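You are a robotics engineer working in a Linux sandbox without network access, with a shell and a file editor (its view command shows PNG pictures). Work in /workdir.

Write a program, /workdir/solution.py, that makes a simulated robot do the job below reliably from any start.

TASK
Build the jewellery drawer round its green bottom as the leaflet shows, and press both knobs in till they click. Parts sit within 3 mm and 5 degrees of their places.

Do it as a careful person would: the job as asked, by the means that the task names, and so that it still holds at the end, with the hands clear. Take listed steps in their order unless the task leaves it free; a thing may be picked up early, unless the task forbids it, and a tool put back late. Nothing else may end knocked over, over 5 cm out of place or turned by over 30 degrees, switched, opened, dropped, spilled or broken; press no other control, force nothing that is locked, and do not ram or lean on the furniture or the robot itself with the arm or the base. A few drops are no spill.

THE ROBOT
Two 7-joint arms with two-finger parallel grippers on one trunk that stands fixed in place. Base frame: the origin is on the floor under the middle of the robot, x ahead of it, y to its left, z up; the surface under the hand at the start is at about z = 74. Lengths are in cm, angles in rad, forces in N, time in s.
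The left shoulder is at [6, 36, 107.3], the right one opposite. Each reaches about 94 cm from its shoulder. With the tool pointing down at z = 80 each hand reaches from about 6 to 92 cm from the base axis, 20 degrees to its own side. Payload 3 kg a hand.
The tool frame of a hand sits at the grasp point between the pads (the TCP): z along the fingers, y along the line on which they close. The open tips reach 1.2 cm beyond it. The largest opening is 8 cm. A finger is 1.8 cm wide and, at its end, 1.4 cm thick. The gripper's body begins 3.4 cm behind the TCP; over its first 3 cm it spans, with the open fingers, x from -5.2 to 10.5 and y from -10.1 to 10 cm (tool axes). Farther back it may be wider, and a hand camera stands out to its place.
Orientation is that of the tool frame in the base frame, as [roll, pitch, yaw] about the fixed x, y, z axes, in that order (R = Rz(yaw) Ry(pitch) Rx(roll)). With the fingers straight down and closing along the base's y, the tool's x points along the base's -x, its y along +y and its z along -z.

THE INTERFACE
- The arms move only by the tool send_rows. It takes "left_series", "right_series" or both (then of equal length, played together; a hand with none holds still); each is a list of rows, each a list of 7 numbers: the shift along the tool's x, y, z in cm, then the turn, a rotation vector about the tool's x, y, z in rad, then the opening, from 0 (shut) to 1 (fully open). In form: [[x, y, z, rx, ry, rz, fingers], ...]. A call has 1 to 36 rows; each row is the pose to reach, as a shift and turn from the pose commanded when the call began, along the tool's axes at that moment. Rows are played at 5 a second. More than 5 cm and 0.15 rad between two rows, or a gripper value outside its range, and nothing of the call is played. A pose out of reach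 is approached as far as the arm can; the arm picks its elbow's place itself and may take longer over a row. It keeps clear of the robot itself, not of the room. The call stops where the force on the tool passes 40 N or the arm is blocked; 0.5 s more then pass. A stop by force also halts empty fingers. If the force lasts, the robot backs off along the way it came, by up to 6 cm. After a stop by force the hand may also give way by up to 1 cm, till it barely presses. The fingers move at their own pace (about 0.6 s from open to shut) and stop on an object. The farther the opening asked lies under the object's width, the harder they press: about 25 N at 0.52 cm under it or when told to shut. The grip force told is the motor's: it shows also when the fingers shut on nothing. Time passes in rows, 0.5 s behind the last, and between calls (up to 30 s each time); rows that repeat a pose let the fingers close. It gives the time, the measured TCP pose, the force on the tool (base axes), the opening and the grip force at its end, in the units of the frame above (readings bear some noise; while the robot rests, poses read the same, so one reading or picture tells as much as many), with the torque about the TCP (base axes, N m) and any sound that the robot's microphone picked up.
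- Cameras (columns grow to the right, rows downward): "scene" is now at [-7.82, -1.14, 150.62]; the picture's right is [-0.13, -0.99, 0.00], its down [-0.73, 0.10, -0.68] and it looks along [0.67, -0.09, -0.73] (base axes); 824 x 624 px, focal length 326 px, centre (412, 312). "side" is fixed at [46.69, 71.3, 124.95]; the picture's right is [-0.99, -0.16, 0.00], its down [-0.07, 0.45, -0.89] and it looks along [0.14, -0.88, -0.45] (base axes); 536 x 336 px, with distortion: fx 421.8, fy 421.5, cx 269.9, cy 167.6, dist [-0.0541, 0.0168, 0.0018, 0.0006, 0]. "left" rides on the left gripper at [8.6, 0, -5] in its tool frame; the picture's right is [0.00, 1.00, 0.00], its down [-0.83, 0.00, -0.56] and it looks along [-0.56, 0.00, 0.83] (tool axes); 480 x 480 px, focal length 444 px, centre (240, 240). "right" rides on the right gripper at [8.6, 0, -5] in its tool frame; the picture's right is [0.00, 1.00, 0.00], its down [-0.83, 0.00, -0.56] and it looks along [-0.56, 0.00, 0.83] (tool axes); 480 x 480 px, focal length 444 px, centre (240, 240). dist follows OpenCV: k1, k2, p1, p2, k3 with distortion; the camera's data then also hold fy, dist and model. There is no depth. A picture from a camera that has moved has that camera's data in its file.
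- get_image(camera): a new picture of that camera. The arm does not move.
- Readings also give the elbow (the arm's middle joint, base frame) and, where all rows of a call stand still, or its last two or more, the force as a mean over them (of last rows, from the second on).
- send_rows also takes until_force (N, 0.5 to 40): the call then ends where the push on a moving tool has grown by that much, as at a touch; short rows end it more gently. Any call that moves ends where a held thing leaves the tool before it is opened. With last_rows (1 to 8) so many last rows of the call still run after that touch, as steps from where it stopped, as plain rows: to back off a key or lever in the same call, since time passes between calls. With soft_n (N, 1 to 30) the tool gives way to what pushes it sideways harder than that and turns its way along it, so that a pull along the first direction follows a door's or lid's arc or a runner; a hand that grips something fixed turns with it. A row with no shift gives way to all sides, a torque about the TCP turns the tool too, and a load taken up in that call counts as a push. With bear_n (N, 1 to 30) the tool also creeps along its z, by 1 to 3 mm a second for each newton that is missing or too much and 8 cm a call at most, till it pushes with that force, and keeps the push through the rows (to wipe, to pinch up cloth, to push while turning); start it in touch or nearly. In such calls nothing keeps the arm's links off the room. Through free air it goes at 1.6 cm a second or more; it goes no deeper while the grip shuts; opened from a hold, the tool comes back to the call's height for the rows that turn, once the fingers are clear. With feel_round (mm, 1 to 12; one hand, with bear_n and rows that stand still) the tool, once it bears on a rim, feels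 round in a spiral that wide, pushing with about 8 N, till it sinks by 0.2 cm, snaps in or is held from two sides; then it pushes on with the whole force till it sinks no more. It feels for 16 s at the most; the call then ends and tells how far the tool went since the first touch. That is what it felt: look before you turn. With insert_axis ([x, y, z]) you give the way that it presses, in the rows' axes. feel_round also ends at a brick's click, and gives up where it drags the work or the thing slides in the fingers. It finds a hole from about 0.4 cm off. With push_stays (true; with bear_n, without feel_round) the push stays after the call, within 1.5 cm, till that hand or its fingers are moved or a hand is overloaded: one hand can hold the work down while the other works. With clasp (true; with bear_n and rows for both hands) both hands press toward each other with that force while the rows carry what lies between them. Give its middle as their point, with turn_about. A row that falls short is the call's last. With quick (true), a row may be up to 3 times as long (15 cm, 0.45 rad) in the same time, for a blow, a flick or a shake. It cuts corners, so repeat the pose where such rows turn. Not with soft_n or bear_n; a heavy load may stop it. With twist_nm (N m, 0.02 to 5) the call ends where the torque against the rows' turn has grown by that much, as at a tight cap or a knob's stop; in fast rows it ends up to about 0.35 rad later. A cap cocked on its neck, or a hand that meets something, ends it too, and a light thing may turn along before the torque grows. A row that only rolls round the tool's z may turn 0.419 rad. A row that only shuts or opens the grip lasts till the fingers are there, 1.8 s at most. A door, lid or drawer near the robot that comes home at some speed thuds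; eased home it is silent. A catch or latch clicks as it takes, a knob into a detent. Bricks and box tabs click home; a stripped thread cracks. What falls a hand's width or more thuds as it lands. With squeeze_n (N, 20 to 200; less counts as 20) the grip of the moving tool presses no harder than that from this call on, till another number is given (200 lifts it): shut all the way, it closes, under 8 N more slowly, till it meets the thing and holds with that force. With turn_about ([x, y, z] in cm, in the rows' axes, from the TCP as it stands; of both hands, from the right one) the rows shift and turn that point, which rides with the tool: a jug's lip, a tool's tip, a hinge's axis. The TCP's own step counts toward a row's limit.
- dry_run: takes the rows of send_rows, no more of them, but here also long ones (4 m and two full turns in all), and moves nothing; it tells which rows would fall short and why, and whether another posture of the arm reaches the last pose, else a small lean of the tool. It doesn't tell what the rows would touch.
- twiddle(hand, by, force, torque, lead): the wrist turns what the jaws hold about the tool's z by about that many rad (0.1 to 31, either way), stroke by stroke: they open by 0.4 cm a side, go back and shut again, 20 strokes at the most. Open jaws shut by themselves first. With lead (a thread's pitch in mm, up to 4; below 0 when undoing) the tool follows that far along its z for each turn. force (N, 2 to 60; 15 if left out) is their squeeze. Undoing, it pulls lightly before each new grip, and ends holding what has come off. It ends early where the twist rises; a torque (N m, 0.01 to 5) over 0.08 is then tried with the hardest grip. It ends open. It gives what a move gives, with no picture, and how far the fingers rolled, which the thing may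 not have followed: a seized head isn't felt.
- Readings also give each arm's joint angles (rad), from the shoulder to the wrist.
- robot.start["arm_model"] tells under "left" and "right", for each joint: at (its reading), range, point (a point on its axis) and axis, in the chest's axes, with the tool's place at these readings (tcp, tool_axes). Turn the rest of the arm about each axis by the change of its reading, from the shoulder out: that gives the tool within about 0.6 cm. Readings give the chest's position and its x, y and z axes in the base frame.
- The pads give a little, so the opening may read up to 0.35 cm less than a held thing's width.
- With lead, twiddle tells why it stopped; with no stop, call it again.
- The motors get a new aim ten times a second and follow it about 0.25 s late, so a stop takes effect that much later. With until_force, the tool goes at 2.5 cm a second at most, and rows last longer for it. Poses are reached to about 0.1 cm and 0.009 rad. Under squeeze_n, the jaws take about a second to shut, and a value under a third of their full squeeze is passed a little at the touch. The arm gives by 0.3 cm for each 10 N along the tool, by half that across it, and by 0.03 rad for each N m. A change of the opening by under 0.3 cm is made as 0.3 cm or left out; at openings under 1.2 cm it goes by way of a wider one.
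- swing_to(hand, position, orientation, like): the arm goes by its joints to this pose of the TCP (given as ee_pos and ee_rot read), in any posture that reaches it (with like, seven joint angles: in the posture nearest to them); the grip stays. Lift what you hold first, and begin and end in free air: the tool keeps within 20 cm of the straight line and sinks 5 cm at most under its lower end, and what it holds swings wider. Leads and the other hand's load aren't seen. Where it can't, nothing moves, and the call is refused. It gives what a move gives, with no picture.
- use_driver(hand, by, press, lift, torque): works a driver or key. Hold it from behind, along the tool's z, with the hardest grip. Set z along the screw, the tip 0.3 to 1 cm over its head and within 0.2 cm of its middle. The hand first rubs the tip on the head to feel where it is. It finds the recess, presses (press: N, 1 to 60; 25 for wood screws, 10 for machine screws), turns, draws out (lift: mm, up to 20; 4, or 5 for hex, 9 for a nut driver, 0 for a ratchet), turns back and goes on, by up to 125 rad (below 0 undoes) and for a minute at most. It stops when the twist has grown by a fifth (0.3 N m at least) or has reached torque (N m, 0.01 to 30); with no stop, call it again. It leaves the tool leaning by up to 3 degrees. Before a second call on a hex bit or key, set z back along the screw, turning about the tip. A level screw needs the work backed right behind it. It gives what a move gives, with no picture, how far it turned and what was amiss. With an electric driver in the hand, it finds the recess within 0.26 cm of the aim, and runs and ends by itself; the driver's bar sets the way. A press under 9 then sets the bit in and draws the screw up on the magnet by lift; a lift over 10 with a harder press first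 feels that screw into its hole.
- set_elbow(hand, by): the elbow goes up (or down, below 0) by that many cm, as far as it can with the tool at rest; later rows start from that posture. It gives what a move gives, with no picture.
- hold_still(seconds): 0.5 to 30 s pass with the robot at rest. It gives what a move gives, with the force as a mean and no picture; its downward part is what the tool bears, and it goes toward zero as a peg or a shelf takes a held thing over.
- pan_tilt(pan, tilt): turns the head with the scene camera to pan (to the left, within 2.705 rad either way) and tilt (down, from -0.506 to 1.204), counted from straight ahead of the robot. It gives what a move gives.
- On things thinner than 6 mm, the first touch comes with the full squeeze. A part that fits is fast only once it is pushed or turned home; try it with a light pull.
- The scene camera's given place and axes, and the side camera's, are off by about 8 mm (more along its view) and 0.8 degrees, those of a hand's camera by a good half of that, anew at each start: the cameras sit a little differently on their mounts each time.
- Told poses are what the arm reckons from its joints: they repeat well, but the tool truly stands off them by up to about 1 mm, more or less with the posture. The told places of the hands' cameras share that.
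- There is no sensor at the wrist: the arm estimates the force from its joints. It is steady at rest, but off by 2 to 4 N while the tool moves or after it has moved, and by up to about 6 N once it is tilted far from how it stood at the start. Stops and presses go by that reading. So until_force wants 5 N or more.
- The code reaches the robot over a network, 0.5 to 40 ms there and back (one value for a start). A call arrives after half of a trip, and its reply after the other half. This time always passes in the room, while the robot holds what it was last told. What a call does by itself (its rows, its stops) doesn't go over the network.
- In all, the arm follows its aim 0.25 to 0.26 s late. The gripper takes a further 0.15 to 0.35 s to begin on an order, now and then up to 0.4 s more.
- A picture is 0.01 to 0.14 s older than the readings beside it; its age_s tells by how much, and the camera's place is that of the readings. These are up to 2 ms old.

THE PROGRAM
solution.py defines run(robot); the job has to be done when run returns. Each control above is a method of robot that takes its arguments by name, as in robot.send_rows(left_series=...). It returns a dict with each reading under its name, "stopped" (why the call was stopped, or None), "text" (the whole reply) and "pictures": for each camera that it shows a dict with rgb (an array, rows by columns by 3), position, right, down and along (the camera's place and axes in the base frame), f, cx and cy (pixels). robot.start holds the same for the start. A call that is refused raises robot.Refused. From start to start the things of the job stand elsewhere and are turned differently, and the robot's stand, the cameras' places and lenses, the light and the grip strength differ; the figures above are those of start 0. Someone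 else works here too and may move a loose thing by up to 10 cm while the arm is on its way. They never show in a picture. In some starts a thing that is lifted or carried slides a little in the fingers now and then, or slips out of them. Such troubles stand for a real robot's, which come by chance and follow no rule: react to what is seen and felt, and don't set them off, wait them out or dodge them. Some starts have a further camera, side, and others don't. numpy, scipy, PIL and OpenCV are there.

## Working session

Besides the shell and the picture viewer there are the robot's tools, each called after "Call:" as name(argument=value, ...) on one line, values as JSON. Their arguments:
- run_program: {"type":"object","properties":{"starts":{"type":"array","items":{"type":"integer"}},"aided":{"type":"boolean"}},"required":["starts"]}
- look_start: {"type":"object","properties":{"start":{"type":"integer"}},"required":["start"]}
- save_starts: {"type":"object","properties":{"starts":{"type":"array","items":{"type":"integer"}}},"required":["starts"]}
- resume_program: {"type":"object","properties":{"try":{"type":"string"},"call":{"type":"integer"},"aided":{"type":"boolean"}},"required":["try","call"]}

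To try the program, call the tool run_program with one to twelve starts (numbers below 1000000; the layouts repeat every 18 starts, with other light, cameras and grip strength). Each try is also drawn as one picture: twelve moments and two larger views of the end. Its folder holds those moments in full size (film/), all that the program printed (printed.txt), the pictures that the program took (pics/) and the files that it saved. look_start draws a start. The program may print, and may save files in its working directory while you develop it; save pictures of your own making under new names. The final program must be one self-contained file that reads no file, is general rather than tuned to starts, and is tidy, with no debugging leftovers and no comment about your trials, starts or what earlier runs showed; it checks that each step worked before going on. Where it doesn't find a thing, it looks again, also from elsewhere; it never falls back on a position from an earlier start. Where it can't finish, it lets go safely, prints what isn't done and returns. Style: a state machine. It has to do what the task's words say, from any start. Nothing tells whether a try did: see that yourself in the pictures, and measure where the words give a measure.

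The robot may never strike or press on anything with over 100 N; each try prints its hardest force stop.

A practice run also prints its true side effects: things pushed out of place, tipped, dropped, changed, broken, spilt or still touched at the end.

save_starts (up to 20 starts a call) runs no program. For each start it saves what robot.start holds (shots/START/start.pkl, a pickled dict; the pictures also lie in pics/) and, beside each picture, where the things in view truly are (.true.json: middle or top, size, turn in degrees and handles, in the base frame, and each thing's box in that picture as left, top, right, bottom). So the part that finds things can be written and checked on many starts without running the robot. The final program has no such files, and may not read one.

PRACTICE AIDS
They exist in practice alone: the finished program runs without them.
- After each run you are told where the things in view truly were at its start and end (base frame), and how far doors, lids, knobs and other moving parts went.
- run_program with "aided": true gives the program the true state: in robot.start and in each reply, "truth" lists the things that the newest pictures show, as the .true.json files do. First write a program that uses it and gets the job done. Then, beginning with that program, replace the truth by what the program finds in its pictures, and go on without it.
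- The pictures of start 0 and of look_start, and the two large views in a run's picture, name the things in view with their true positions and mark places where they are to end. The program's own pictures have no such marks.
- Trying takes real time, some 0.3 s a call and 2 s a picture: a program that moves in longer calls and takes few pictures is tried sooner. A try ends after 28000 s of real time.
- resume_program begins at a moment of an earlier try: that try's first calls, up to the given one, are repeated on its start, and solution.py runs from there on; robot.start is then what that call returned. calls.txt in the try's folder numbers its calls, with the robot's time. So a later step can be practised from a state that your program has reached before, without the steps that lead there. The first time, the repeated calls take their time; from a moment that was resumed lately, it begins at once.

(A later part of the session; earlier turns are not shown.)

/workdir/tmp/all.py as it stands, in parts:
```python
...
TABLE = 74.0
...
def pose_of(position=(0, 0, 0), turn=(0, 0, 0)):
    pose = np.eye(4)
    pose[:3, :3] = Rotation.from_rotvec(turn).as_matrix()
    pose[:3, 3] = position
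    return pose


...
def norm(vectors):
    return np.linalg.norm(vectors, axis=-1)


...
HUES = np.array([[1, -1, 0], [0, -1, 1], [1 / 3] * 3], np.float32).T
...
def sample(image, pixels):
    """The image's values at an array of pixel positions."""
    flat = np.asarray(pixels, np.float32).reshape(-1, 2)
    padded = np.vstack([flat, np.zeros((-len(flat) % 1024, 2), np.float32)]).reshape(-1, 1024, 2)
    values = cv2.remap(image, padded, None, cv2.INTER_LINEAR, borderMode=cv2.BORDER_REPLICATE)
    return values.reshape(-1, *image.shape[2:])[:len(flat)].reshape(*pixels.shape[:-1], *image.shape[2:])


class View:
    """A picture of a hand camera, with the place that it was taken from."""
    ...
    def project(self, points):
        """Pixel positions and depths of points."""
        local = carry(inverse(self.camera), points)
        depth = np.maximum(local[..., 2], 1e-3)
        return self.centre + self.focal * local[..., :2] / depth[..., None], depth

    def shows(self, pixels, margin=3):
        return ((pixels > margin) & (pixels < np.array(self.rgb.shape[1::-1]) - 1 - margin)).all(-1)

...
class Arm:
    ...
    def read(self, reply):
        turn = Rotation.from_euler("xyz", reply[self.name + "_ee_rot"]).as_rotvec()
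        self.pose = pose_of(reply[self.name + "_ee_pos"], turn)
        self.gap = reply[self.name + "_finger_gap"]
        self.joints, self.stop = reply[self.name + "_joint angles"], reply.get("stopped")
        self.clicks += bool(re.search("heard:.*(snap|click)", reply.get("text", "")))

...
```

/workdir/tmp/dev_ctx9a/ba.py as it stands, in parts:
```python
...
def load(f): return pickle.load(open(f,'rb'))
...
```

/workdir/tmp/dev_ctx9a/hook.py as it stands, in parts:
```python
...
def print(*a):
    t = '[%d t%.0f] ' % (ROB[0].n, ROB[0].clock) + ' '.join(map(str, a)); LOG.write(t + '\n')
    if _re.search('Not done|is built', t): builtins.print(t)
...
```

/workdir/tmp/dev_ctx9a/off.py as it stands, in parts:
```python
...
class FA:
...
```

Call:
save_starts(starts=[5020,5021,5022,5023,5024,5025,5026,5027,5028,5029,5030,5031,5032,5033,5034,5035,5036,5037,5038,5039])

```text
shots/5020: start.pkl, pics/000_scene.true.json, pics/000_right.true.json, pics/000_left.true.json, pics/000_side.true.json
shots/5021: start.pkl, pics/000_scene.true.json, pics/000_right.true.json, pics/000_left.true.json, pics/000_side.true.json
shots/5022: start.pkl, pics/000_scene.true.json, pics/000_right.true.json, pics/000_left.true.json, pics/000_side.true.json
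shots/5023: start.pkl, pics/000_scene.true.json, pics/000_right.true.json, pics/000_left.true.json, pics/000_side.true.json
shots/5024: start.pkl, pics/000_scene.true.json, pics/000_right.true.json, pics/000_left.true.json, pics/000_side.true.json
shots/5025: start.pkl, pics/000_scene.true.json, pics/000_right.true.json, pics/000_left.true.json, pics/000_side.true.json
shots/5026: start.pkl, pics/000_scene.true.json, pics/000_right.true.json, pics/000_left.true.json, pics/000_side.true.json
shots/5027: start.pkl, pics/000_scene.true.json, pics/000_right.true.json, pics/000_left.true.json, pics/000_side.true.json
shots/5028: start.pkl, pics/000_scene.true.json, pics/000_right.true.json, pics/000_left.true.json, pics/000_side.true.json
shots/5029: start.pkl, pics/000_scene.true.json, pics/000_right.true.json, pics/000_left.true.json, pics/000_side.true.json
shots/5030: start.pkl, pics/000_scene.true.json, pics/000_right.true.json, pics/000_left.true.json, pics/000_side.true.json
shots/5031: start.pkl, pics/000_scene.true.json, pics/000_right.true.json, pics/000_left.true.json, pics/000_side.true.json
shots/5032: start.pkl, pics/000_scene.true.json, pics/000_right.true.json, pics/000_left.true.json, pics/000_side.true.json
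shots/5033: start.pkl, pics/000_scene.true.json, pics/000_right.true.json, pics/000_left.true.json, pics/000_side.true.json
shots/5034: start.pkl, pics/000_scene.true.json, pics/000_right.true.json, pics/000_left.true.json, pics/000_side.true.json
shots/5035: start.pkl, pics/000_scene.true.json, pics/000_right.true.json, pics/000_left.true.json, pics/000_side.true.json
shots/5036: start.pkl, pics/000_scene.true.json, pics/000_right.true.json, pics/000_left.true.json, pics/000_side.true.json
shots/5037: start.pkl, pics/000_scene.true.json, pics/000_right.true.json, pics/000_left.true.json, pics/000_side.true.json
shots/5038: start.pkl, pics/000_scene.true.json, pics/000_right.true.json, pics/000_left.true.json, pics/000_side.true.json
shots/5039: start.pkl, pics/000_scene.true.json, pics/000_right.true.json, pics/000_left.true.json, pics/000_side.true.json
```

Call:
save_starts(starts=[5040,5041,5042,5043,5044,5045,5046,5047,5048,5049,5050,5051,5052,5053,5054,5055,5056,5057,5058,5059])

```text
shots/5040: start.pkl, pics/000_scene.true.json, pics/000_right.true.json, pics/000_left.true.json, pics/000_side.true.json
shots/5041: start.pkl, pics/000_scene.true.json, pics/000_right.true.json, pics/000_left.true.json, pics/000_side.true.json
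shots/5042: start.pkl, pics/000_scene.true.json, pics/000_right.true.json, pics/000_left.true.json, pics/000_side.true.json
shots/5043: start.pkl, pics/000_scene.true.json, pics/000_right.true.json, pics/000_left.true.json, pics/000_side.true.json
shots/5044: start.pkl, pics/000_scene.true.json, pics/000_right.true.json, pics/000_left.true.json, pics/000_side.true.json
shots/5045: start.pkl, pics/000_scene.true.json, pics/000_right.true.json, pics/000_left.true.json, pics/000_side.true.json
shots/5046: start.pkl, pics/000_scene.true.json, pics/000_right.true.json, pics/000_left.true.json, pics/000_side.true.json
shots/5047: start.pkl, pics/000_scene.true.json, pics/000_right.true.json, pics/000_left.true.json, pics/000_side.true.json
shots/5048: start.pkl, pics/000_scene.true.json, pics/000_right.true.json, pics/000_left.true.json, pics/000_side.true.json
shots/5049: start.pkl, pics/000_scene.true.json, pics/000_right.true.json, pics/000_left.true.json, pics/000_side.true.json
shots/5050: start.pkl, pics/000_scene.true.json, pics/000_right.true.json, pics/000_left.true.json, pics/000_side.true.json
shots/5051: start.pkl, pics/000_scene.true.json, pics/000_right.true.json, pics/000_left.true.json, pics/000_side.true.json
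shots/5052: start.pkl, pics/000_scene.true.json, pics/000_right.true.json, pics/000_left.true.json, pics/000_side.true.json
shots/5053: start.pkl, pics/000_scene.true.json, pics/000_right.true.json, pics/000_left.true.json, pics/000_side.true.json
shots/5054: start.pkl, pics/000_scene.true.json, pics/000_right.true.json, pics/000_left.true.json, pics/000_side.true.json
shots/5055: start.pkl, pics/000_scene.true.json, pics/000_right.true.json, pics/000_left.true.json, pics/000_side.true.json
shots/5056: start.pkl, pics/000_scene.true.json, pics/000_right.true.json, pics/000_left.true.json, pics/000_side.true.json
shots/5057: start.pkl, pics/000_scene.true.json, pics/000_right.true.json, pics/000_left.true.json, pics/000_side.true.json
shots/5058: start.pkl, pics/000_scene.true.json, pics/000_right.true.json, pics/000_left.true.json, pics/000_side.true.json
shots/5059: start.pkl, pics/000_scene.true.json, pics/000_right.true.json, pics/000_left.true.json, pics/000_side.true.json
```

```bash
cd /workdir; export OMP_NUM_THREADS=1 OPENBLAS_NUM_THREADS=1; cat > tmp/c2.py <<'E'
exec(open('/workdir/dev/dbg.py').read())
import os
rows=[]
for s in sorted(int(x) for x in os.listdir('/workdir/shots')):
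    st=pickle.load(open(f'/workdir/shots/{s}/start.pkl','rb'))
    for h in ('left','right'):
        a=FA(h);a.pose=pose_of(st[h+'_ee_pos'],Rotation.from_euler('xyz',st[h+'_ee_rot']).as_rotvec());a.gap=8
        v=View(st['pictures'][h],a)
        g=np.mgrid[45:84:.5,-42:22:.5].reshape(2,-1).T;P=np.c_[g,np.full(len(g),TABLE)]
        px,dp=v.project(P);px=px[v.shows(px)&(dp>1)]
        if len(px)<200: continue
        C=np.log(sample(v.smooth,px)+4);H=C@HUES/np.float32([0.04,0.03,0.2]);cnt=cKDTree(H).query_ball_point(H,1,return_length=True);k=cnt.argmax();m=np.median(C[norm(H-H[k])<2],0)
        g=cv2.cvtColor(v.rgb,cv2.COLOR_RGB2GRAY).astype(np.float32)
        noise=np.median(abs(g-cv2.GaussianBlur(g,(0,0),1.5)));gr=np.hypot(cv2.Sobel(cv2.GaussianBlur(g,(0,0),.7),-1,1,0),cv2.Sobel(cv2.GaussianBlur(g,(0,0),.7),-1,0,1));gr3=np.hypot(cv2.Sobel(cv2.GaussianBlur(g,(0,0),3),-1,1,0),cv2.Sobel(cv2.GaussianBlur(g,(0,0),3),-1,0,1))
        rows.append((s,h[0],*(m@HUES),noise,np.percentile(gr,99.5)/np.percentile(gr3,99.5)))
A=np.array([r[2:] for r in rows]);med=np.median(A,0);sd=1.48*np.median(abs(A-med),0);print(len(A),med,sd)
for r,a in zip(rows,A):
    if (abs(a-med)/sd).max()>2.8: print(r[:2],a.round(2))
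E
python3 tmp/c2.py
```

```text
155 [-0.276  0.007  4.705  1.059  2.823] [0.029 0.026 0.105 0.403 0.231]
(5, 'l') [-0.2  -0.07  4.58  1.39  2.41]
(10, 'l') [-0.34  0.04  4.39  0.88  2.51]
(17, 'l') [-0.37  0.1   4.87  0.75  2.41]
(17, 'r') [-0.33  0.08  4.79  1.3   2.81]
(5001, 'r') [-0.53  0.14  4.64  0.73  3.15]
(5007, 'r') [-0.37  0.06  4.69  1.17  3.15]
(5012, 'l') [-0.38  0.05  4.77  1.04  2.77]
(5013, 'l') [ 0.   -0.04  5.16  1.84  3.  ]
(5023, 'r') [-0.01  0.01  4.51  1.28  2.45]
(5027, 'l') [-0.39  0.04  4.49  1.33  2.93]
(5031, 'l') [-0.27  0.01  4.48  1.24  3.64]
(5040, 'r') [-0.32  0.09  4.79  0.66  2.74]
(5047, 'l') [-0.17 -0.06  4.57  1.73  2.24]
(5047, 'r') [-0.16 -0.06  4.62  1.4   3.27]
(5050, 'r') [-0.36  0.06  4.63  0.8   2.8 ]
```

```bash
cd /workdir && cp -r dev tmp/dev_ctx10a && wc -l dev/p*.py && cat dev/p3_arm.py
```

```text
   113 dev/p0_math.py
   405 dev/p1_shapes.py
   468 dev/p2_vision.py
   222 dev/p3_arm.py
   501 dev/p4_plan.py
   782 dev/p5_job.py
  2491 total

# ------------------------------------------------------------------------------------------- arms

class Load:
    """A thing in the fingers. pose is its pose in the tool frame; seen is the same as pictures have it."""

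    PIVOT = (0, 0, 0.4)

    def __init__(self, thing, grip, origin, view, scene):
        self.thing, self.grip, self.origin, self.width = thing, grip, origin, view.arm.gap
        self.size = thing.shape.size.max()
        off = inverse(view.tool) @ thing.pose @ grip.tool
        thing.pose = view.tool @ pose_of(off[:3, 3] * [1, 0, 1], turn_of(off) * Y) @ inverse(grip.tool)
        unmoved = thing.steady and grip.square
        lengthwise = 0.005 if unmoved and self.size > 10 else 0.08
        fit = Fit([thing], [view], freedom((lengthwise, 0.04, 0.05), (0.002, 0.003, 0.002), view.tool), scene)
        if unmoved:
            fit.ground()
        self.pose = self.first = self.seen = inverse(view.tool) @ thing.pose
        for _ in range(2):
            self.seen, fit = self.measure(view, scene, self.seen, 0.08, 0.08, 0.1 / self.size)
        self.support, self.count = fit.support, fit.count

    def measure(self, view, scene, start, sideways, down, swing):
        """Fits the thing with the freedom that it has: it can slide between the pads and swing about their middle."""
        probe = Thing(self.thing.kind, view.tool @ start)
        spread = freedom((sideways, 0.015, down), (0.002, swing, 0.002), view.tool)
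        spread[:3] += np.cross(spread[3:].T, probe.middle - carry(view.tool, self.PIVOT)).T
        fit = Fit([probe], [view], spread, [other for other in scene if other is not self.thing])
        return inverse(view.tool) @ probe.pose, fit

    def watch(self, view, scene, drops=(0.6, 1.2)):
        """Follows the thing if it has slid, swung or dropped some way in the fingers; tells whether it has."""
        still = self.measure(view, scene, self.seen, 0.02, 0.02, 0.003)[1]
        self.count = max(self.count, still.count)
        if still.support > 0.93 * self.support and still.weakest > 0.3:
            return False
        far = min(0.4, 0.08 * self.size)
        starts = [(0, 0, (0.25 * far, 0.75 * far, 0.15 / self.size), 0.04), (0, 0, (far, far, 0.05), 0.04)]
        if self.size > 3:
            starts += [(0, swing, (0.03, 0.03, 0.025), 0) for swing in np.linspace(-0.6, 0.6, 13)]
            starts += [(drop, swing, (0.2, 0.15, 0.035), 0.1)
                       for drop in drops for swing in np.linspace(-0.6, 0.6, 9)]
        options, present = [], still.support + 0.25 * (still.weakest + 1 - still.doubt)
        for drop, swing, spread, handicap in starts:
            seen, fit = self.measure(view, scene, nudged(self.seen, np.r_[drop * Z, swing * Y], self.PIVOT), *spread)
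            if drop and fit.weakest > 0.25:
                seen, fit = self.measure(view, scene, seen, 0.1, 0.1, 0.3 / self.size)
            if fit.weakest > 0.25 and fit.count > 0.5 * self.count and fit.pixels_from(view.tool @ self.seen) > 6:
                options.append((fit.support + 0.5 * fit.weakest - present - handicap, seen))
        gain, seen = max(options, key=lambda option: option[0], default=(0, None))
        if gain < 0.125:
            return False
        slide = norm(carry(seen, self.thing.shape.corners) - carry(self.seen, self.thing.shape.corners)).max()
        print(f"the {self.thing.kind} has moved {slide:.2f} cm in the fingers")
        self.pose, self.seen = seen @ inverse(self.seen) @ self.pose, seen
        return True


class Arm:
    """One arm with its gripper and its camera."""

    UPPER_ARM, FOREARM, WRIST_OFFSET, FLANGE = 32.66, 39.27, 8.8, 20.68
    ROLL_RANGE, LEAST_BEND = 2.65, -0.24

    def __init__(self, robot, name):
        self.robot, self.name = robot, name
        self.side = 1 if name == "left" else -1
        self.shoulder = np.array([6.0, 36.0 * self.side, 107.3])
        self.rest = shift(52, 50 * self.side, 106) @ DOWN
        self.clicks, self.load = 0, None
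        self.read(robot.start)
        self.aim, self.opening = self.pose, min(self.gap, 8.0)
        self.mount = inverse(self.pose) @ told_pose(robot.start["pictures"][name])
        self.correction = np.eye(4)
        self.mat = np.log([87, 116, 117])

    def read(self, reply):
        turn = Rotation.from_euler("xyz", reply[self.name + "_ee_rot"]).as_rotvec()
        self.pose = pose_of(reply[self.name + "_ee_pos"], turn)
        self.gap = reply[self.name + "_finger_gap"]
        self.joints, self.stop = reply[self.name + "_joint angles"], reply.get("stopped")
        self.clicks += bool(re.search("heard:.*(snap|click)", reply.get("text", "")))

    def look(self):
        return View(self.robot.get_image(camera=self.name)["pictures"][self.name], self)

    def hand(self):
        """The hand as an obstacle."""
        return Thing("hand", self.pose, Shape(make_fingers(self.gap) + PALM + WRIST))

    def aiming(self, target, distance, yaw=0.0, slant=0.0):
        """The tool pose at which the camera looks at a point, slanting ahead from straight down."""
        camera = (pose_of(target) @ spin(Z, yaw) @ spin(Y, np.pi - slant) @ spin(Z, np.pi / 2)
                  @ shift(z=-distance))
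        return camera @ inverse(self.mount)

    def bearings(self, pose):
        """The tool's turn about the vertical, unwound to suit the wrist; its lean; the wrist's roll."""
        rotation = Rotation.from_matrix((pose @ DOWN)[:3, :3])
        _, _, z, w = rotation.as_quat()
        wrist = carry(pose, [0, 0, -self.FLANGE]) - self.shoulder
        middle = np.arctan2(wrist[1], wrist[0]) - self.side * np.pi / 4
        roll = wrap(2 * np.arctan2(z, w) - middle)
        lean = (Rotation.from_rotvec(-(middle + roll) * Z) * rotation).as_rotvec()
        return middle + roll, lean, roll

    def slack(self, pose):
        """How far within the arm's reach a pose lies; below zero it is out of reach."""
        wrist = carry(inverse(pose), self.shoulder) + [0, 0, self.FLANGE]
        out = norm(wrist[:2]) - self.WRIST_OFFSET
        stretch, roll = np.hypot(out, wrist[2]), self.bearings(pose)[2]
        forearm = (self.FOREARM ** 2 + stretch ** 2 - self.UPPER_ARM ** 2) / (2 * self.FOREARM * stretch)
        bend = np.arctan2(wrist[2], out) + np.arcsin(np.clip(forearm, -1, 1))
        return min(self.UPPER_ARM + self.FOREARM - 1.23 - stretch, stretch - 26,
                   20 * (self.ROLL_RANGE - abs(roll)), 15 * (bend - self.LEAST_BEND))

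    def between(self, start, goal, stride=4.0, turn=0.12):
        """Evenly spaced poses after start up to goal."""
        (yaw0, lean0, _), (yaw1, lean1, _) = self.bearings(start), self.bearings(goal)
        if apart(start, goal)[1] < 0.3:
            yaw1 = yaw0 + wrap(yaw1 - yaw0)
        way = goal[:3, 3] - start[:3, 3]
        angle = np.hypot(yaw1 - yaw0, norm(lean1 - lean0))
        count = int(np.ceil(max(norm(way) / stride, angle / turn, 1) - 1e-6))
        return [pose_of(start[:3, 3] + t * way, (yaw0 + t * (yaw1 - yaw0)) * Z)
                @ pose_of(turn=lean0 + t * (lean1 - lean0)) @ DOWN
                for t in np.arange(1, count + 1) / count]

    def rows(self, poses):
        """The rows that lead through poses, with the turns kept continuous past half a turn."""
        rows, last = [], np.zeros(3)
        for step in inverse(self.aim) @ poses:
            turn = turn_of(step)
            last = min(turn, turn - 2 * np.pi * unit(turn), key=lambda option: norm(option - last))
            rows.append([*step[:3, 3], *last, self.opening / 8])
        return {self.name + "_series": np.array(rows).tolist()}

    def reaches(self, other, *goals):
        """Whether the robot's dry run gets to the goals in turn, once the other arm is out of the way."""
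        away = [other.aim] if other.load else other.between(other.aim, other.rest, 25, 0.6)
        poses, keys = [self.aim] * len(away), set()
        for goal in goals:
            poses += self.between(poses[-1], goal, 25, 0.6)
            keys.add(len(poses))
        try:
            reply = self.robot.dry_run(**self.rows(poses), **other.rows(away + away[-1:] * (len(poses) - len(away))))
        except self.robot.Refused:
            return True
        short = re.search(self.name + r" hand would fall short: row ([\d, ]+)", reply["text"])
        return not short or not keys & set(map(int, re.findall(r"\d+", short[1])))

    def play(self, poses, **options):
        """Runs through the poses; tells whether the arm got to the last without a stop."""
        for first in range(0, len(poses), 36):
            chunk = poses[first:first + 36]
            reply = self.robot.send_rows(**self.rows(chunk), **options)
            self.read(reply)
            short = "out of reach" in reply["text"]
            self.aim = self.pose if self.stop or short else chunk[-1]
            if self.load and (self.gap < 0.5 * self.load.width or "left the tool" in (self.stop or "")):
                load, self.load = self.load, None
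                load.thing.pose = self.pose @ load.pose
                raise Lost(load.thing, "has slipped out of the fingers")
            distance, angle = apart(self.pose, chunk[-1])
            if self.stop or (short and (distance > 0.3 or angle > 0.03)):
                return False
        return True

    def move(self, *goals, stride=4.0, dwell=1, **options):
        poses, start = [], self.aim
        for goal in goals:
            poses += self.between(start, goal, stride, min(0.12, 0.05 * stride + 0.01))
            start = goal
        return self.play(poses + [start] * dwell, **options)

    def go(self, *goals, **options):
        """A move through free air, which must not be cut short."""
        if not self.move(*goals, **options):
            raise Trouble(f"the {self.name} arm did not get there: {self.stop or 'out of reach'}")

    def untwist(self):
        """Swings the arm into its plain posture, at its place of rest."""
        angles = Rotation.from_matrix(self.rest[:3, :3]).as_euler("xyz")
        plain = [0.3 * self.side, -0.1, 0.0, 2.3, 0.0, 1.0, 0.3 * self.side]
        self.read(self.robot.swing_to(hand=self.name, position=self.rest[:3, 3].tolist(),
                                      orientation=angles.tolist(), like=plain))
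        self.aim = self.pose if self.stop else self.rest

    def feel(self, *goals, force=7, stride=0.2):
        """A slow move that ends at a touch; tells whether there was one."""
        return not self.move(*goals, stride=stride, until_force=force)

    def press(self, force):
        """Pushes down with a force and eases off; it aims a little inward, since the loaded arm gives outward."""
        inward = unit((self.shoulder - self.pose[:3, 3]) * [1, 1, 0])
        if not self.feel(pose_of(2.4 * (0.15 * inward - Z)) @ self.aim, force=force, stride=0.1):
            self.move(self.pose)

    def trim(self):
        """Lets the next move make up for half of the present error, other than in height."""
        error = self.pose @ inverse(self.aim)
        step = np.r_[(self.pose[:3, 3] - self.aim[:3, 3]) * [1, 1, 0], turn_of(error)]
        self.aim = nudged(self.aim, 0.55 * step, self.aim[:3, 3])

    def settle(self, goal, points, within=0.045):
        """Goes to a pose and corrects till the points (tool frame) are level with their places."""
        self.go(goal, stride=0.6)
        for _ in range(4):
            if norm((carry(self.pose, points) - carry(goal, points))[:, :2]).max() < within:
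                break
            self.trim()
            self.go(goal)

    def grip(self, opening, **options):
        self.load, self.opening = None, float(np.clip(opening, 0, 8))
        self.play([self.aim] * 6, **options)


def told_pose(picture):
    axes = np.array([picture["right"], picture["down"], picture["along"]]).T
    return pose_of(picture["position"], Rotation.from_matrix(axes).as_rotvec())
```

```bash
cd /workdir && cat dev/p2_vision.py
```

```text
# ----------------------------------------------------------------------------------------- vision

TIP = np.array([0.9, 0, 1.03])  # between the fingertips, on the camera's side
HUES = np.array([[1, -1, 0], [0, -1, 1], [1 / 3] * 3], np.float32).T


def likeness(hues, low, high):
    """How well hues keep within their ranges, from 0 to 1."""
    beyond = np.maximum(np.maximum(low - hues, hues - high), 0) / np.float32([0.05, 0.03, 0.08])
    return np.exp(-0.5 * (beyond * beyond).sum(-1))


def sample(image, pixels):
    """The image's values at an array of pixel positions."""
    flat = np.asarray(pixels, np.float32).reshape(-1, 2)
    padded = np.vstack([flat, np.zeros((-len(flat) % 1024, 2), np.float32)]).reshape(-1, 1024, 2)
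    values = cv2.remap(image, padded, None, cv2.INTER_LINEAR, borderMode=cv2.BORDER_REPLICATE)
    return values.reshape(-1, *image.shape[2:])[:len(flat)].reshape(*pixels.shape[:-1], *image.shape[2:])


class View:
    """A picture of a hand camera, with the place that it was taken from."""

    def __init__(self, picture, arm):
        self.arm, self.tool, self.told = arm, arm.pose, told_pose(picture)
        self.rgb = np.ascontiguousarray(picture["rgb"], np.uint8)
        self.focal = picture["f"]
        self.centre = np.array([picture["cx"], picture["cy"]]) - 0.5
        self.fingers = Thing("fingers", arm.pose, Shape(make_fingers(arm.gap)))
        self.load = self.fingers

    @property
    def camera(self):
        return self.told @ self.arm.correction

    def smooth(self):
        return cv2.GaussianBlur(self.rgb.astype(np.float32), (0, 0), 0.7)

    def project(self, points):
        """Pixel positions and depths of points."""
        local = carry(inverse(self.camera), points)
        depth = np.maximum(local[..., 2], 1e-3)
        return self.centre + self.focal * local[..., :2] / depth[..., None], depth

    def shows(self, pixels, margin=3):
        return ((pixels > margin) & (pixels < np.array(self.rgb.shape[1::-1]) - 1 - margin)).all(-1)

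    def beside(self, things):
        """Mask of the pixels that some things leave free."""
        mask = np.ones(self.rgb.shape[:2], np.uint8)
        for thing in things:
            for solid in thing.shape.solids:
                pixels, depth = self.project(carry(thing.pose, solid.corners))
                if depth.min() > 0.5:
                    cv2.fillConvexPoly(mask, cv2.convexHull(pixels.astype(np.int32)), 0)
        return mask

    def clear(self):
        """Mask of the pixels that lie well away from the fingers."""
        return cv2.erode(self.beside([self.fingers]), np.ones((25, 25), np.uint8))

    def mat(self):
        """The logarithm of the mat's colour; as it was last seen, if too little of the mat shows here."""
        colours = np.log(self.smooth + 4)
        red, green, blue = colours.transpose(2, 0, 1)
        mat = (green - red > 0.14) & (blue - red > 0.14) & (green - blue < 0.12) & (self.clear > 0)
        if mat.sum() > 8000:
            self.arm.mat = np.median(colours[mat], axis=0)
        return self.arm.mat.astype(np.float32)

    def hues(self, colours):
        """Redness, blueness and brightness of colours, as logarithms relative to the mat."""
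        return (np.log(colours + 4) - self.mat) @ HUES

    def likeness(self, colour):
        """How well each pixel fits a colour."""
        low, high = np.array(COLOURS[colour], np.float32).T
        return np.maximum(likeness(self.hues(self.smooth), low, high), (self.smooth[..., 1] > 238) & (high[2] > 1))

    def outline(self, things, scene):
        """The edge points of things that show here: rows of point, tangent, tints and a silhouette flag."""
        eye = self.camera[:3, 3]
        found = []
        for thing in things:
            edges = thing.shape.edges @ thing.pose[:3, :3].T
            point, tangent, first, second, bevel1, bevel2 = edges.transpose(1, 0, 2)
            point = point + thing.pose[:3, 3]
            sight = unit(eye - point)
            front1, front2 = (first * sight).sum(1), (second * sight).sum(1)
            rim = (front1 > 0) != (front2 > 0)
            crease = (front1 > 0) & (front2 > 0) & ((first * second).sum(1) < 0.8)
            share = np.where(rim, (front1 > 0) == (front1 + front2 > 0), 0.5)[:, None]
            inset = point - share * bevel1 - (1 - share) * bevel2
            keep = (rim | crease) & self.shows(self.project(point)[0]) & (abs((tangent * sight).sum(1)) < 0.97)
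            tangent = tangent * np.copysign(1, (np.cross(sight, tangent) * (first + second)).sum(1))[:, None]
            found.append(np.c_[point, inset, tangent, thing.shape.tints, rim][keep])
        found = np.vstack(found)
        for other in {*things, *scene, self.fingers, self.load}:
            back = inverse(other.pose)
            found = found[~other.shape.hides(carry(back, found[:, :3]), carry(back, eye))]
        return found[:, 3:]

    def motion(self, trace):
        """Where edge points show, the way across their edges, and how their shifts move them that way."""
        pixels, depth = self.project(trace[:, :3])
        across = unit(self.project(trace[:, :3] + 0.01 * trace[:, 3:6])[0] - pixels)[:, ::-1] * [1, -1]
        local = np.c_[across, -(across * (pixels - self.centre)).sum(1) / self.focal]
        return pixels, across, (local * (self.focal / depth)[:, None]) @ self.camera[:3, :3].T

    def strokes(self, things, scene):
        """Where the edge points of things show and which way they run, as rows that are near if they look alike."""
        pixels, across, _ = self.motion(self.outline(things, scene))
        return np.c_[pixels, 6 * (across[:, 0] ** 2 - across[:, 1] ** 2), 12 * across.prod(1)]

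    def profiles(self, trace, radius):
        """From -radius to radius pixels across edge points: slope, contrast and how well the colour suits."""
        pixels, across, _ = self.motion(trace)
        grid = (pixels[:, None, None] + across[:, None, None] * np.arange(-radius - 3, radius + 4)[:, None, None]
                + (across[:, ::-1] * [1, -1])[:, None, None] * np.array([-2.0, 0.0, 2.0])[:, None])
        colours = sample(self.smooth, grid).mean(2)
        slope = norm(colours[:, 4:-2] - colours[:, 2:-4])
        suits = likeness(self.hues(colours), trace[:, None, 6:9], trace[:, None, 9:12])
        suits = np.maximum(suits, (colours.max(2) > 245) & (trace[:, 11:12] > 1))
        suits = np.minimum(suits[:, :-6], np.maximum(suits[:, 6:], trace[:, 12:]))
        return slope, slope / (20 + norm(colours[:, 3:-3])), 0.2 + 0.8 * suits


def freedom(shifts, turns, axes=np.eye(4)):
    """The spread of a pose as six twists, the two loosest shifts first.

    shifts and turns are standard deviations along and about the x, y and z of the given axes.
    """
    twists = np.kron(np.eye(2), axes[:3, :3]) * np.r_[shifts, turns]
    return twists[:, [*np.argsort(shifts)[::-1], 3, 4, 5]]


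def resting(place, yaw, height=0.06):
    """The freedom of a thing that stands on a level surface."""
    return freedom((place, place, min(height, 0.9 * place)), (1e-5, 1e-5, yaw))


class Fit:
    """Moves a rigid group of things till its edges lie on those in the views.

    support is the share of the edges that are seen where they should be; weakest is that share
    among the edges that pin down the least certain of the loose shifts; doubt is the greatest
    share of missing edges among those that pin down one.
    """

    CONTRAST = 0.05

    def __init__(self, things, views, spread, scene=()):
        self.things, self.views, self.spread, self.scene = things, views, spread, scene
        self.start = [thing.pose for thing in things]
        self.centre = np.mean([thing.middle for thing in things], axis=0)
        self.support = self.weakest = self.doubt = 0.0
        self.set(np.zeros(6))
        if self.count >= 12:
            self.set(self.search())
            for width in (2.5, 1.6, 1.2, 1.0):
                self.set(self.refine(width), trace=False)

    def set(self, amounts, trace=True):
        before = self.things[0].pose
        self.amounts, self.step = amounts, self.spread @ amounts
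        for thing, start in zip(self.things, self.start):
            thing.pose = nudged(start, self.step, self.centre)
        if trace:
            traces = [(view, view.outline(self.things, self.scene)) for view in self.views]
            self.traces = [pair for pair in traces if len(pair[1])]
            self.count = sum(len(trace) for _, trace in traces)
        else:
            step = self.things[0].pose @ inverse(before)
            for _, trace in self.traces:
                trace[:, :3], trace[:, 3:6] = carry(step, trace[:, :3]), trace[:, 3:6] @ step[:3, :3].T

    def gradient(self, view, trace):
        """How many pixels each edge point moves for each freedom, and for each cm across its edge."""
        motion = view.motion(trace)[2]
        return np.c_[motion, np.cross(trace[:, :3] - self.centre - self.step[:3], motion)] @ self.spread, norm(motion)

    def search(self):
        """Tries a grid over the two loose shifts and that other freedom which moves the edges most."""
        traces = [(view, trace[::max(1, self.count // 500)]) for view, trace in self.traces]
        slopes = np.vstack([self.gradient(view, trace)[0] for view, trace in traces])
        ranges = 2.5 * np.percentile(abs(slopes), 95, axis=0)
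        loose = [0, 1, 2 + ranges[2:].argmax()]
        slopes, ranges = slopes[:, loose], ranges[loose]
        steps = np.clip(np.ceil(ranges / 1.5), 1, 9).astype(int)
        radius = int(min(2.5 * abs(slopes).sum(1).max() + 4, 120))
        _, contrast, suits = np.hstack([view.profiles(trace, radius) for view, trace in traces])
        peaks = suits * (contrast >= ndimage.maximum_filter1d(contrast, 3)) * contrast / (contrast + 2 * self.CONTRAST)
        blur = max(1.2, 0.5 * (ranges / steps).max())
        reach = np.arange(-int(2.5 * blur), int(2.5 * blur) + 1)
        merit = np.max([np.roll(peaks, k, 1) * np.exp(-0.5 * (k / blur) ** 2) for k in reach], axis=0)
        grid = np.array(list(itertools.product(*[np.linspace(-2.5, 2.5, 2 * n + 1) for n in steps])))
        columns = np.clip(np.rint(grid @ slopes.T).astype(int) + radius, 0, 2 * radius)
        scores = merit[np.arange(len(merit)), columns].mean(1) - 0.002 * (grid ** 2).sum(1)
        return grid[scores.argmax()] @ np.eye(6)[loose]

    def refine(self, width):
        """One robust least-squares step on the edges that lie within some widths."""
        if not self.traces:
            return self.amounts
        gradient, pixels = map(np.concatenate, zip(*[self.gradient(view, trace) for view, trace in self.traces]))
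        slope, contrast, suits = np.hstack([view.profiles(trace, 10) for view, trace in self.traces])
        scale = np.minimum(width * np.maximum(pixels / 30, 1.0), 4.0)
        peak = (slope[:, 1:-1] >= slope[:, :-2]) & (slope[:, 1:-1] > slope[:, 2:])
        nearness = np.exp(-0.5 * (np.arange(-9, 10) / scale[:, None]) ** 2)
        rows, best = np.arange(len(slope)), 1 + (peak * np.sqrt(contrast * suits)[:, 1:-1] * nearness).argmax(1)
        before, top, after = (slope[rows, best + k] for k in (-1, 0, 1))
        offset = best - 10 + np.clip(0.5 * (after - before) / np.maximum(2 * top - before - after, 1e-6), -1, 1)
        strength = contrast[rows, best] ** 2 / (contrast[rows, best] ** 2 + self.CONTRAST ** 2)
        hit = suits[rows, best] * strength * np.exp(-0.5 * (offset / scale) ** 2)
        weighted = gradient.T * hit / (6 * (0.4 ** 2 + (0.012 * pixels) ** 2))
        shifts = gradient[:, :2] / pixels[:, None] / norm(self.spread[:, :2].T)
        self.support = hit.mean()
        self.weakest = eigvalsh(shifts.T * hit @ shifts, shifts.T @ shifts + 0.2 * np.eye(2))[0]
        self.doubt = eigvalsh(shifts.T * (1 - hit) @ shifts, shifts.T @ shifts + 0.2 * np.eye(2))[1]
        return self.amounts + np.linalg.solve(np.eye(6) + weighted @ gradient, weighted @ offset - self.amounts)

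    def pixels_from(self, pose):
        """How far the edges have moved in the first picture, at the most, since the first thing had a pose."""
        view, trace = self.traces[0]
        pixels, across, _ = view.motion(trace)
        before = view.project(carry(pose @ inverse(self.things[0].pose), trace[:, :3]))[0]
        return abs(((pixels - before) * across).sum(1)).max()

    def ground(self):
        """Puts the things back at the height that they are known to have."""
        for thing in self.things:
            thing.pose = shift(z=-self.step[2]) @ thing.pose
        return self

    def undo(self):
        for thing, start in zip(self.things, self.start):
            thing.pose = start


def refit(thing, views, scene, reach, lengthwise=0.0):
    """Measures a thing that lies within about the reach of its pose, or some more along its length."""
    size = thing.shape.size
    length = thing.pose[:3, size.argmax()]
    axes, turn = spin(Z, np.arctan2(length[1], length[0])), min(2.5 * reach / size.max(), 0.2)
    along = max(reach, lengthwise * norm(length[:2]))
    if thing.steady:
        spread = freedom((along, reach, min(0.09, 0.9 * reach)), (1e-5, 1e-5, turn), axes)
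        return Fit([thing], views, spread, scene).ground()
    roll, less = min(1.5 * reach / np.median(size), 0.2), 0.3 * reach
    for shifts, turns in (((along, reach, less), (0.3 * roll, 0.3 * turn, turn)),
                          ((0.9 * less, less, reach), (roll, 0.3 * turn, 0.3 * turn)),
                          ((less, 0.9 * less, reach), (0.3 * turn, turn, 0.3 * turn)),
                          ((less, less, 0.9 * less), (0.3 * roll, 0.3 * turn, 0.3 * turn))):
        fit = Fit([thing], views, freedom(shifts, turns, axes), scene)
    return fit


def shared_features(views):
    """Rows of two views' numbers and the rays along which their cameras see the same feature."""
    sift, matcher = cv2.SIFT_create(nfeatures=900, contrastThreshold=0.015), cv2.BFMatcher()
    features = []
    for view in views:
        spots, marks = sift.detectAndCompute(cv2.cvtColor(view.rgb, cv2.COLOR_RGB2GRAY), view.clear)
        pixels = np.array([spot.pt for spot in spots]).reshape(-1, 2) - 0.25
        features.append((np.c_[(pixels - view.centre) / view.focal, np.ones(len(spots))], marks))
    pairs = []
    for i, j in itertools.combinations(range(len(views)), 2):
        if min(len(features[i][0]), len(features[j][0])) > 2:
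            pairs += [(i, j, *features[i][0][best.queryIdx], *features[j][0][best.trainIdx])
                      for best, next_best in matcher.knnMatch(features[i][1], features[j][1], k=2)
                      if best.distance < 0.72 * next_best.distance]
    return np.array(pairs)


def fingertip_ray(views):
    """The ray along which a camera sees the point between its fingertips, or None if they are not made out."""
    view = copy.copy(views[0])
    view.smooth = np.mean([other.smooth for other in views], axis=0)
    half = view.arm.gap / 2
    plates = [box((0.87, TIP[0]), (s * (half + 0.93), s * (half + 1.43)), (-0.55, TIP[2])) for s in (-1, 1)]
    tips = view.fingers = view.load = Thing("fingertips", view.tool, Shape(plates, colour="white"))
    fit = Fit([tips], [view], freedom((0.3, 0.35, 0.1), (1e-5, 1e-5, 0.002), view.camera))
    return unit(carry(inverse(view.camera) @ tips.pose, TIP)) if fit.support > 0.4 else None


def calibrate(arm, views):
    """Finds how the camera truly sits on the hand, from features that the views share and from the fingertips."""
    pairs = shared_features(views)
    if len(pairs) < 60:
        raise Trouble(f"the {arm.name} camera shows too little to be calibrated")
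    first, second = pairs[:, :2].astype(int).T
    told, focal = np.array([view.told for view in views]), views[0].focal

    def misses(values, scale, tip_ray):
        correction = pose_of(values[:3], values[3:] / 50)
        cameras = told @ correction
        ray1 = np.einsum("nij,nj->ni", cameras[first, :3, :3], pairs[:, 2:5])
        ray2 = np.einsum("nij,nj->ni", cameras[second, :3, :3], pairs[:, 5:8])
        base = unit(cameras[first, :3, 3] - cameras[second, :3, 3])
        plane1, plane2 = np.cross(base, ray1), np.cross(base, ray2)
        miss = focal * (plane1 * ray2).sum(1) / np.hypot(norm(plane1), norm(plane2))
        tip_miss = [] if tip_ray is None else unit(carry(inverse(arm.mount @ correction), TIP)) - tip_ray
        return np.r_[miss / np.hypot(miss, scale), 0.3 * values, np.multiply(tip_miss, 2 * focal)]

    values = np.zeros(6)
    for anchored in (False, True, True):
        tip_ray = fingertip_ray(views) if anchored else None
        for scale in (10, 4, 1.5, 0.8):
            values = least_squares(misses, values, args=(scale, tip_ray)).x
        arm.correction = pose_of(values[:3], values[3:] / 50)


class Finder:
    """Looks for things in a set of views, by their colour seen from above and then by their edges.

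    Colours and edges that known things account for count for less.
    """

    CORNER, CELL, CELLS = np.array([20.0, -68.0]), 0.25, (368, 544)

    def __init__(self, views, area=None, known=()):
        self.views, self.known = views, known
        self.colour, self.likenesses, self.layers = None, [], {}
        self.area = self.find_mat() if area is None else area

    def layer(self, colour, height):
        """A map of how much a level plane shows a colour, averaged over the views."""
        if colour != self.colour:
            alike = [thing for thing in self.known
                     if thing.kind == "leaflet" or (thing.shape.colour == colour and thing.kind in SHAPES)]
            shares = (view.likeness(colour) * (0.4 + 0.6 * view.beside(alike)) for view in self.views)
            self.likenesses = [np.uint8(255 * np.dstack([share * view.clear, view.clear]))
                               for view, share in zip(self.views, shares)]
            self.colour, self.layers = colour, {}
        height = round(height * 3) / 3
        if height not in self.layers:
            cells = np.indices(self.CELLS).transpose(1, 2, 0) * self.CELL + self.CORNER
            points = np.dstack([cells, np.full(self.CELLS, height)]).astype(np.float32)
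            total = np.zeros((*self.CELLS, 2), np.float32)
            for view, likeness in zip(self.views, self.likenesses):
                pixels = view.project(points)[0].astype(np.float32)
                steepness = unit(view.camera[:3, 3] - points)[..., 2:]
                total += cv2.remap(likeness, pixels, None, cv2.INTER_LINEAR) * steepness ** 4
            self.layers[height] = total[..., 0] / np.maximum(total[..., 1], 0.05 * 255)
        return self.layers[height]

    def find_mat(self):
        """The region that the work mat covers."""
        labels, count = ndimage.label(ndimage.binary_opening(self.layer("mat", TABLE) > 0.6, iterations=3))
        if not count:
            raise Trouble("the work mat is not in sight")
        cells = np.argwhere(labels == 1 + np.bincount(labels.ravel())[1:].argmax())
        return region(cv2.boxPoints(cv2.minAreaRect(np.float32(cells * self.CELL + self.CORNER))))

    def guesses(self, shape, stance, scene, count):
        """The best poses by colour alone, with their scores; the stance tells the way up and the height."""
        tops, rings, centre = top_view(shape, stance)
        level = np.median(tops[:, 2])
        pitch = 1 if np.ptp(tops[:, :2], axis=0).min() < 3 else 2
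        seeds = cv2.blur(self.layer(shape.colour, level), (3, 3)) > 0.25
        cells = np.argwhere(seeds[::pitch, ::pitch]) * pitch
        places = np.c_[cells * self.CELL + self.CORNER, np.full(len(cells), level - 0.15)]
        free = self.area.distance(places) < (3.5 if shape.size.max() < 30 else -10)
        for thing in scene:
            free &= thing.distance(places) > 0
        cells, places = cells[free], places[free]
        yaws = np.arange(0, 2 * np.pi, np.clip(0.3 / norm(tops[:, :2]).max(), 0.025, 0.3))
        scores = np.zeros((len(yaws), len(cells)), np.float32)
        for points, weight in ((tops, 1 / len(tops)), (rings, -1 / len(rings))):
            for x, y, z in points:
                layer = np.pad(self.layer(shape.colour, z), 100)
                offsets = complex(x, y) * np.exp(1j * yaws) / self.CELL + (100 + 100j)
                flat = np.rint(offsets.real).astype(int) * layer.shape[1] + np.rint(offsets.imag).astype(int)
                scores += weight * layer.ravel()[flat[:, None] + cells @ [layer.shape[1], 1]]
        best, guesses = scores.max(0), []
        while len(guesses) < count and best.max(initial=0) > 0.15:
            k = best.argmax()
            pose = shift(*places[k, :2]) @ spin(Z, yaws[scores[:, k].argmax()]) @ shift(*-centre) @ stance
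            guesses.append((best[k], pose))
            best[shape.distance(carry(inverse(pose), places)) < 0.6] = 0
        return guesses

    def find(self, kinds, stance, scene):
        """The best match for any of the kinds, which share one outline, and how sure it is."""
        best, merit = None, 0
        for score, pose in self.guesses(SHAPES[kinds[0]], stance, scene, 3):
            if score > merit:
                under = [*carry(pose, SHAPES[kinds[0]].middle)[:2], TABLE + 0.25]
                if any(other.kind == "bottom" and other.distance(under) < 0 for other in scene):
                    pose = shift(z=0.5) @ pose
                thing, support = best_turn(kinds, pose, self.views, scene)
                if score * support > merit and all(thing.overlap(other) < 0.3 for other in scene):
                    best, merit = thing, score * support
        return best, merit

    def sightings(self, kind):
        """Poses at which a kind's colour shows, in any stance and also on top of things; the best first."""
        shape, scene, found = SHAPES[kind], self.known, []
        for stance, height in itertools.product(stances(kind), (0, 1.3, 3, 5)):
            found += [(score, pose) for score, pose in self.guesses(shape, shift(z=height) @ stance, scene, 3)
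                      if surface(carry(pose, shape.skin), scene).max() > TABLE + height - 0.9]
        return [pose for _, pose in sorted(found, key=lambda pair: -pair[0])]

    def known_edges(self):
        things = [thing for thing in self.known if thing.kind in SHAPES]
        return [cKDTree(view.strokes(things, self.known)) for view in self.views]

    def novelty(self, thing):
        """The share of a thing's edges that do not fall on those of known things."""
        gaps = [tree.query(view.strokes([thing], self.known))[0] for view, tree in zip(self.views, self.known_edges)]
        return np.mean(np.concatenate([[0], *gaps]) > 5)

    def match(self, kind, poses, berths):
        """The best match and its edges' support: right in one of the berths, or let down from one of the poses."""
        shape, scene, matches = SHAPES[kind], self.known, []
        for pose in poses:
            rest = settled(shape, pose, scene)
            floor = surface(carry(pose, [shape.centroid]), scene)[0]
            flat = shift(z=floor - carry(pose, shape.corners)[:, 2].min()) @ pose
            matches.append(best_turn([kind], flat, self.views, scene, floor < TABLE + 0.6))
            if max(apart(rest, flat)) > 0.1:
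                matches.append(best_turn([kind], rest, self.views, scene, False))
        matches = [(thing, support * min(0.25 + self.novelty(thing), 1)) for thing, support in matches]
        for thing in (Thing(kind, berth) for berth in berths):
            matches.append((thing, refit(thing, self.views, scene, 0.15).support + 0.05))
        matches = [pair for pair in matches if all(pair[0].overlap(other) < 0.45 for other in scene)]
        return max(matches, key=lambda pair: pair[1] - 0.05 * (not pair[0].steady), default=(None, 0.0))


def top_view(shape, stance):
    """Points on a shape's coloured top and in a ring round it, about their centre; that centre."""
    solids = [solid.moved(stance) for solid in shape.painted]
    corners = np.vstack([solid.corners[:, :2] for solid in solids])
    low, high = corners.min(0), corners.max(0)
    grid = np.mgrid[low[0] - 1:high[0] + 1:0.11, low[1] - 1:high[1] + 1:0.11].reshape(2, -1).T
    spans = [solid.span(np.c_[grid, np.zeros(len(grid))], Z) for solid in solids]
    heights = np.max([np.where(leave > enter, leave, 0) for enter, leave in spans], axis=0)
    tops = np.c_[grid, heights][heights > 0]
    gaps, nearest = cKDTree(tops[:, :2]).query(grid, distance_upper_bound=0.7)
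    around = (gaps > 0.3) & (gaps < 0.7)
    centre, chooser, chosen = (low + high) / 2, np.random.default_rng(0), []
    rings = np.c_[grid[around], tops[nearest[around], 2]]
    for points in (tops, rings[shape.distance(carry(inverse(stance), rings)) > 0]):
        points = points - [*centre, 0]
        odds = 0.1 + (norm(points[:, :2]) / norm(points[:, :2]).max()) ** 8
        chosen.append(chooser.choice(points, 70, p=odds / odds.sum()))
    return *chosen, centre


def best_turn(kinds, pose, views, scene, steady=True):
    """Fits the kinds at the turns that look alike; gives the best thing and its edges' support."""
    upright = pose[2, 2] > 0.8
    turns = 9 if kinds[0] == ("pull" if upright else "knob") else 1 if upright and kinds[0] in LIKE_TURNED else 2
    fits = []
    for kind, k in itertools.product(kinds, range(turns)):
        shape = SHAPES[kind]
        normal = pose[:3, np.abs(pose[2, :3]).argmax()]
        axis = Z if steady else normal * np.sign(normal[2])
        start = nudged(pose, np.r_[0, 0, 0, 2 * np.pi * k / turns * axis], carry(pose, shape.middle))
        thing = Thing(kind, start, steady=steady)
        reach = max(0.2 if steady else 0.3, shape.size.min() / 40)
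        fits.append(refit(thing, views, scene, reach, shape.size.max() / 40))
    best = max(fits, key=lambda fit: fit.support)
    return best.things[0], best.support
```

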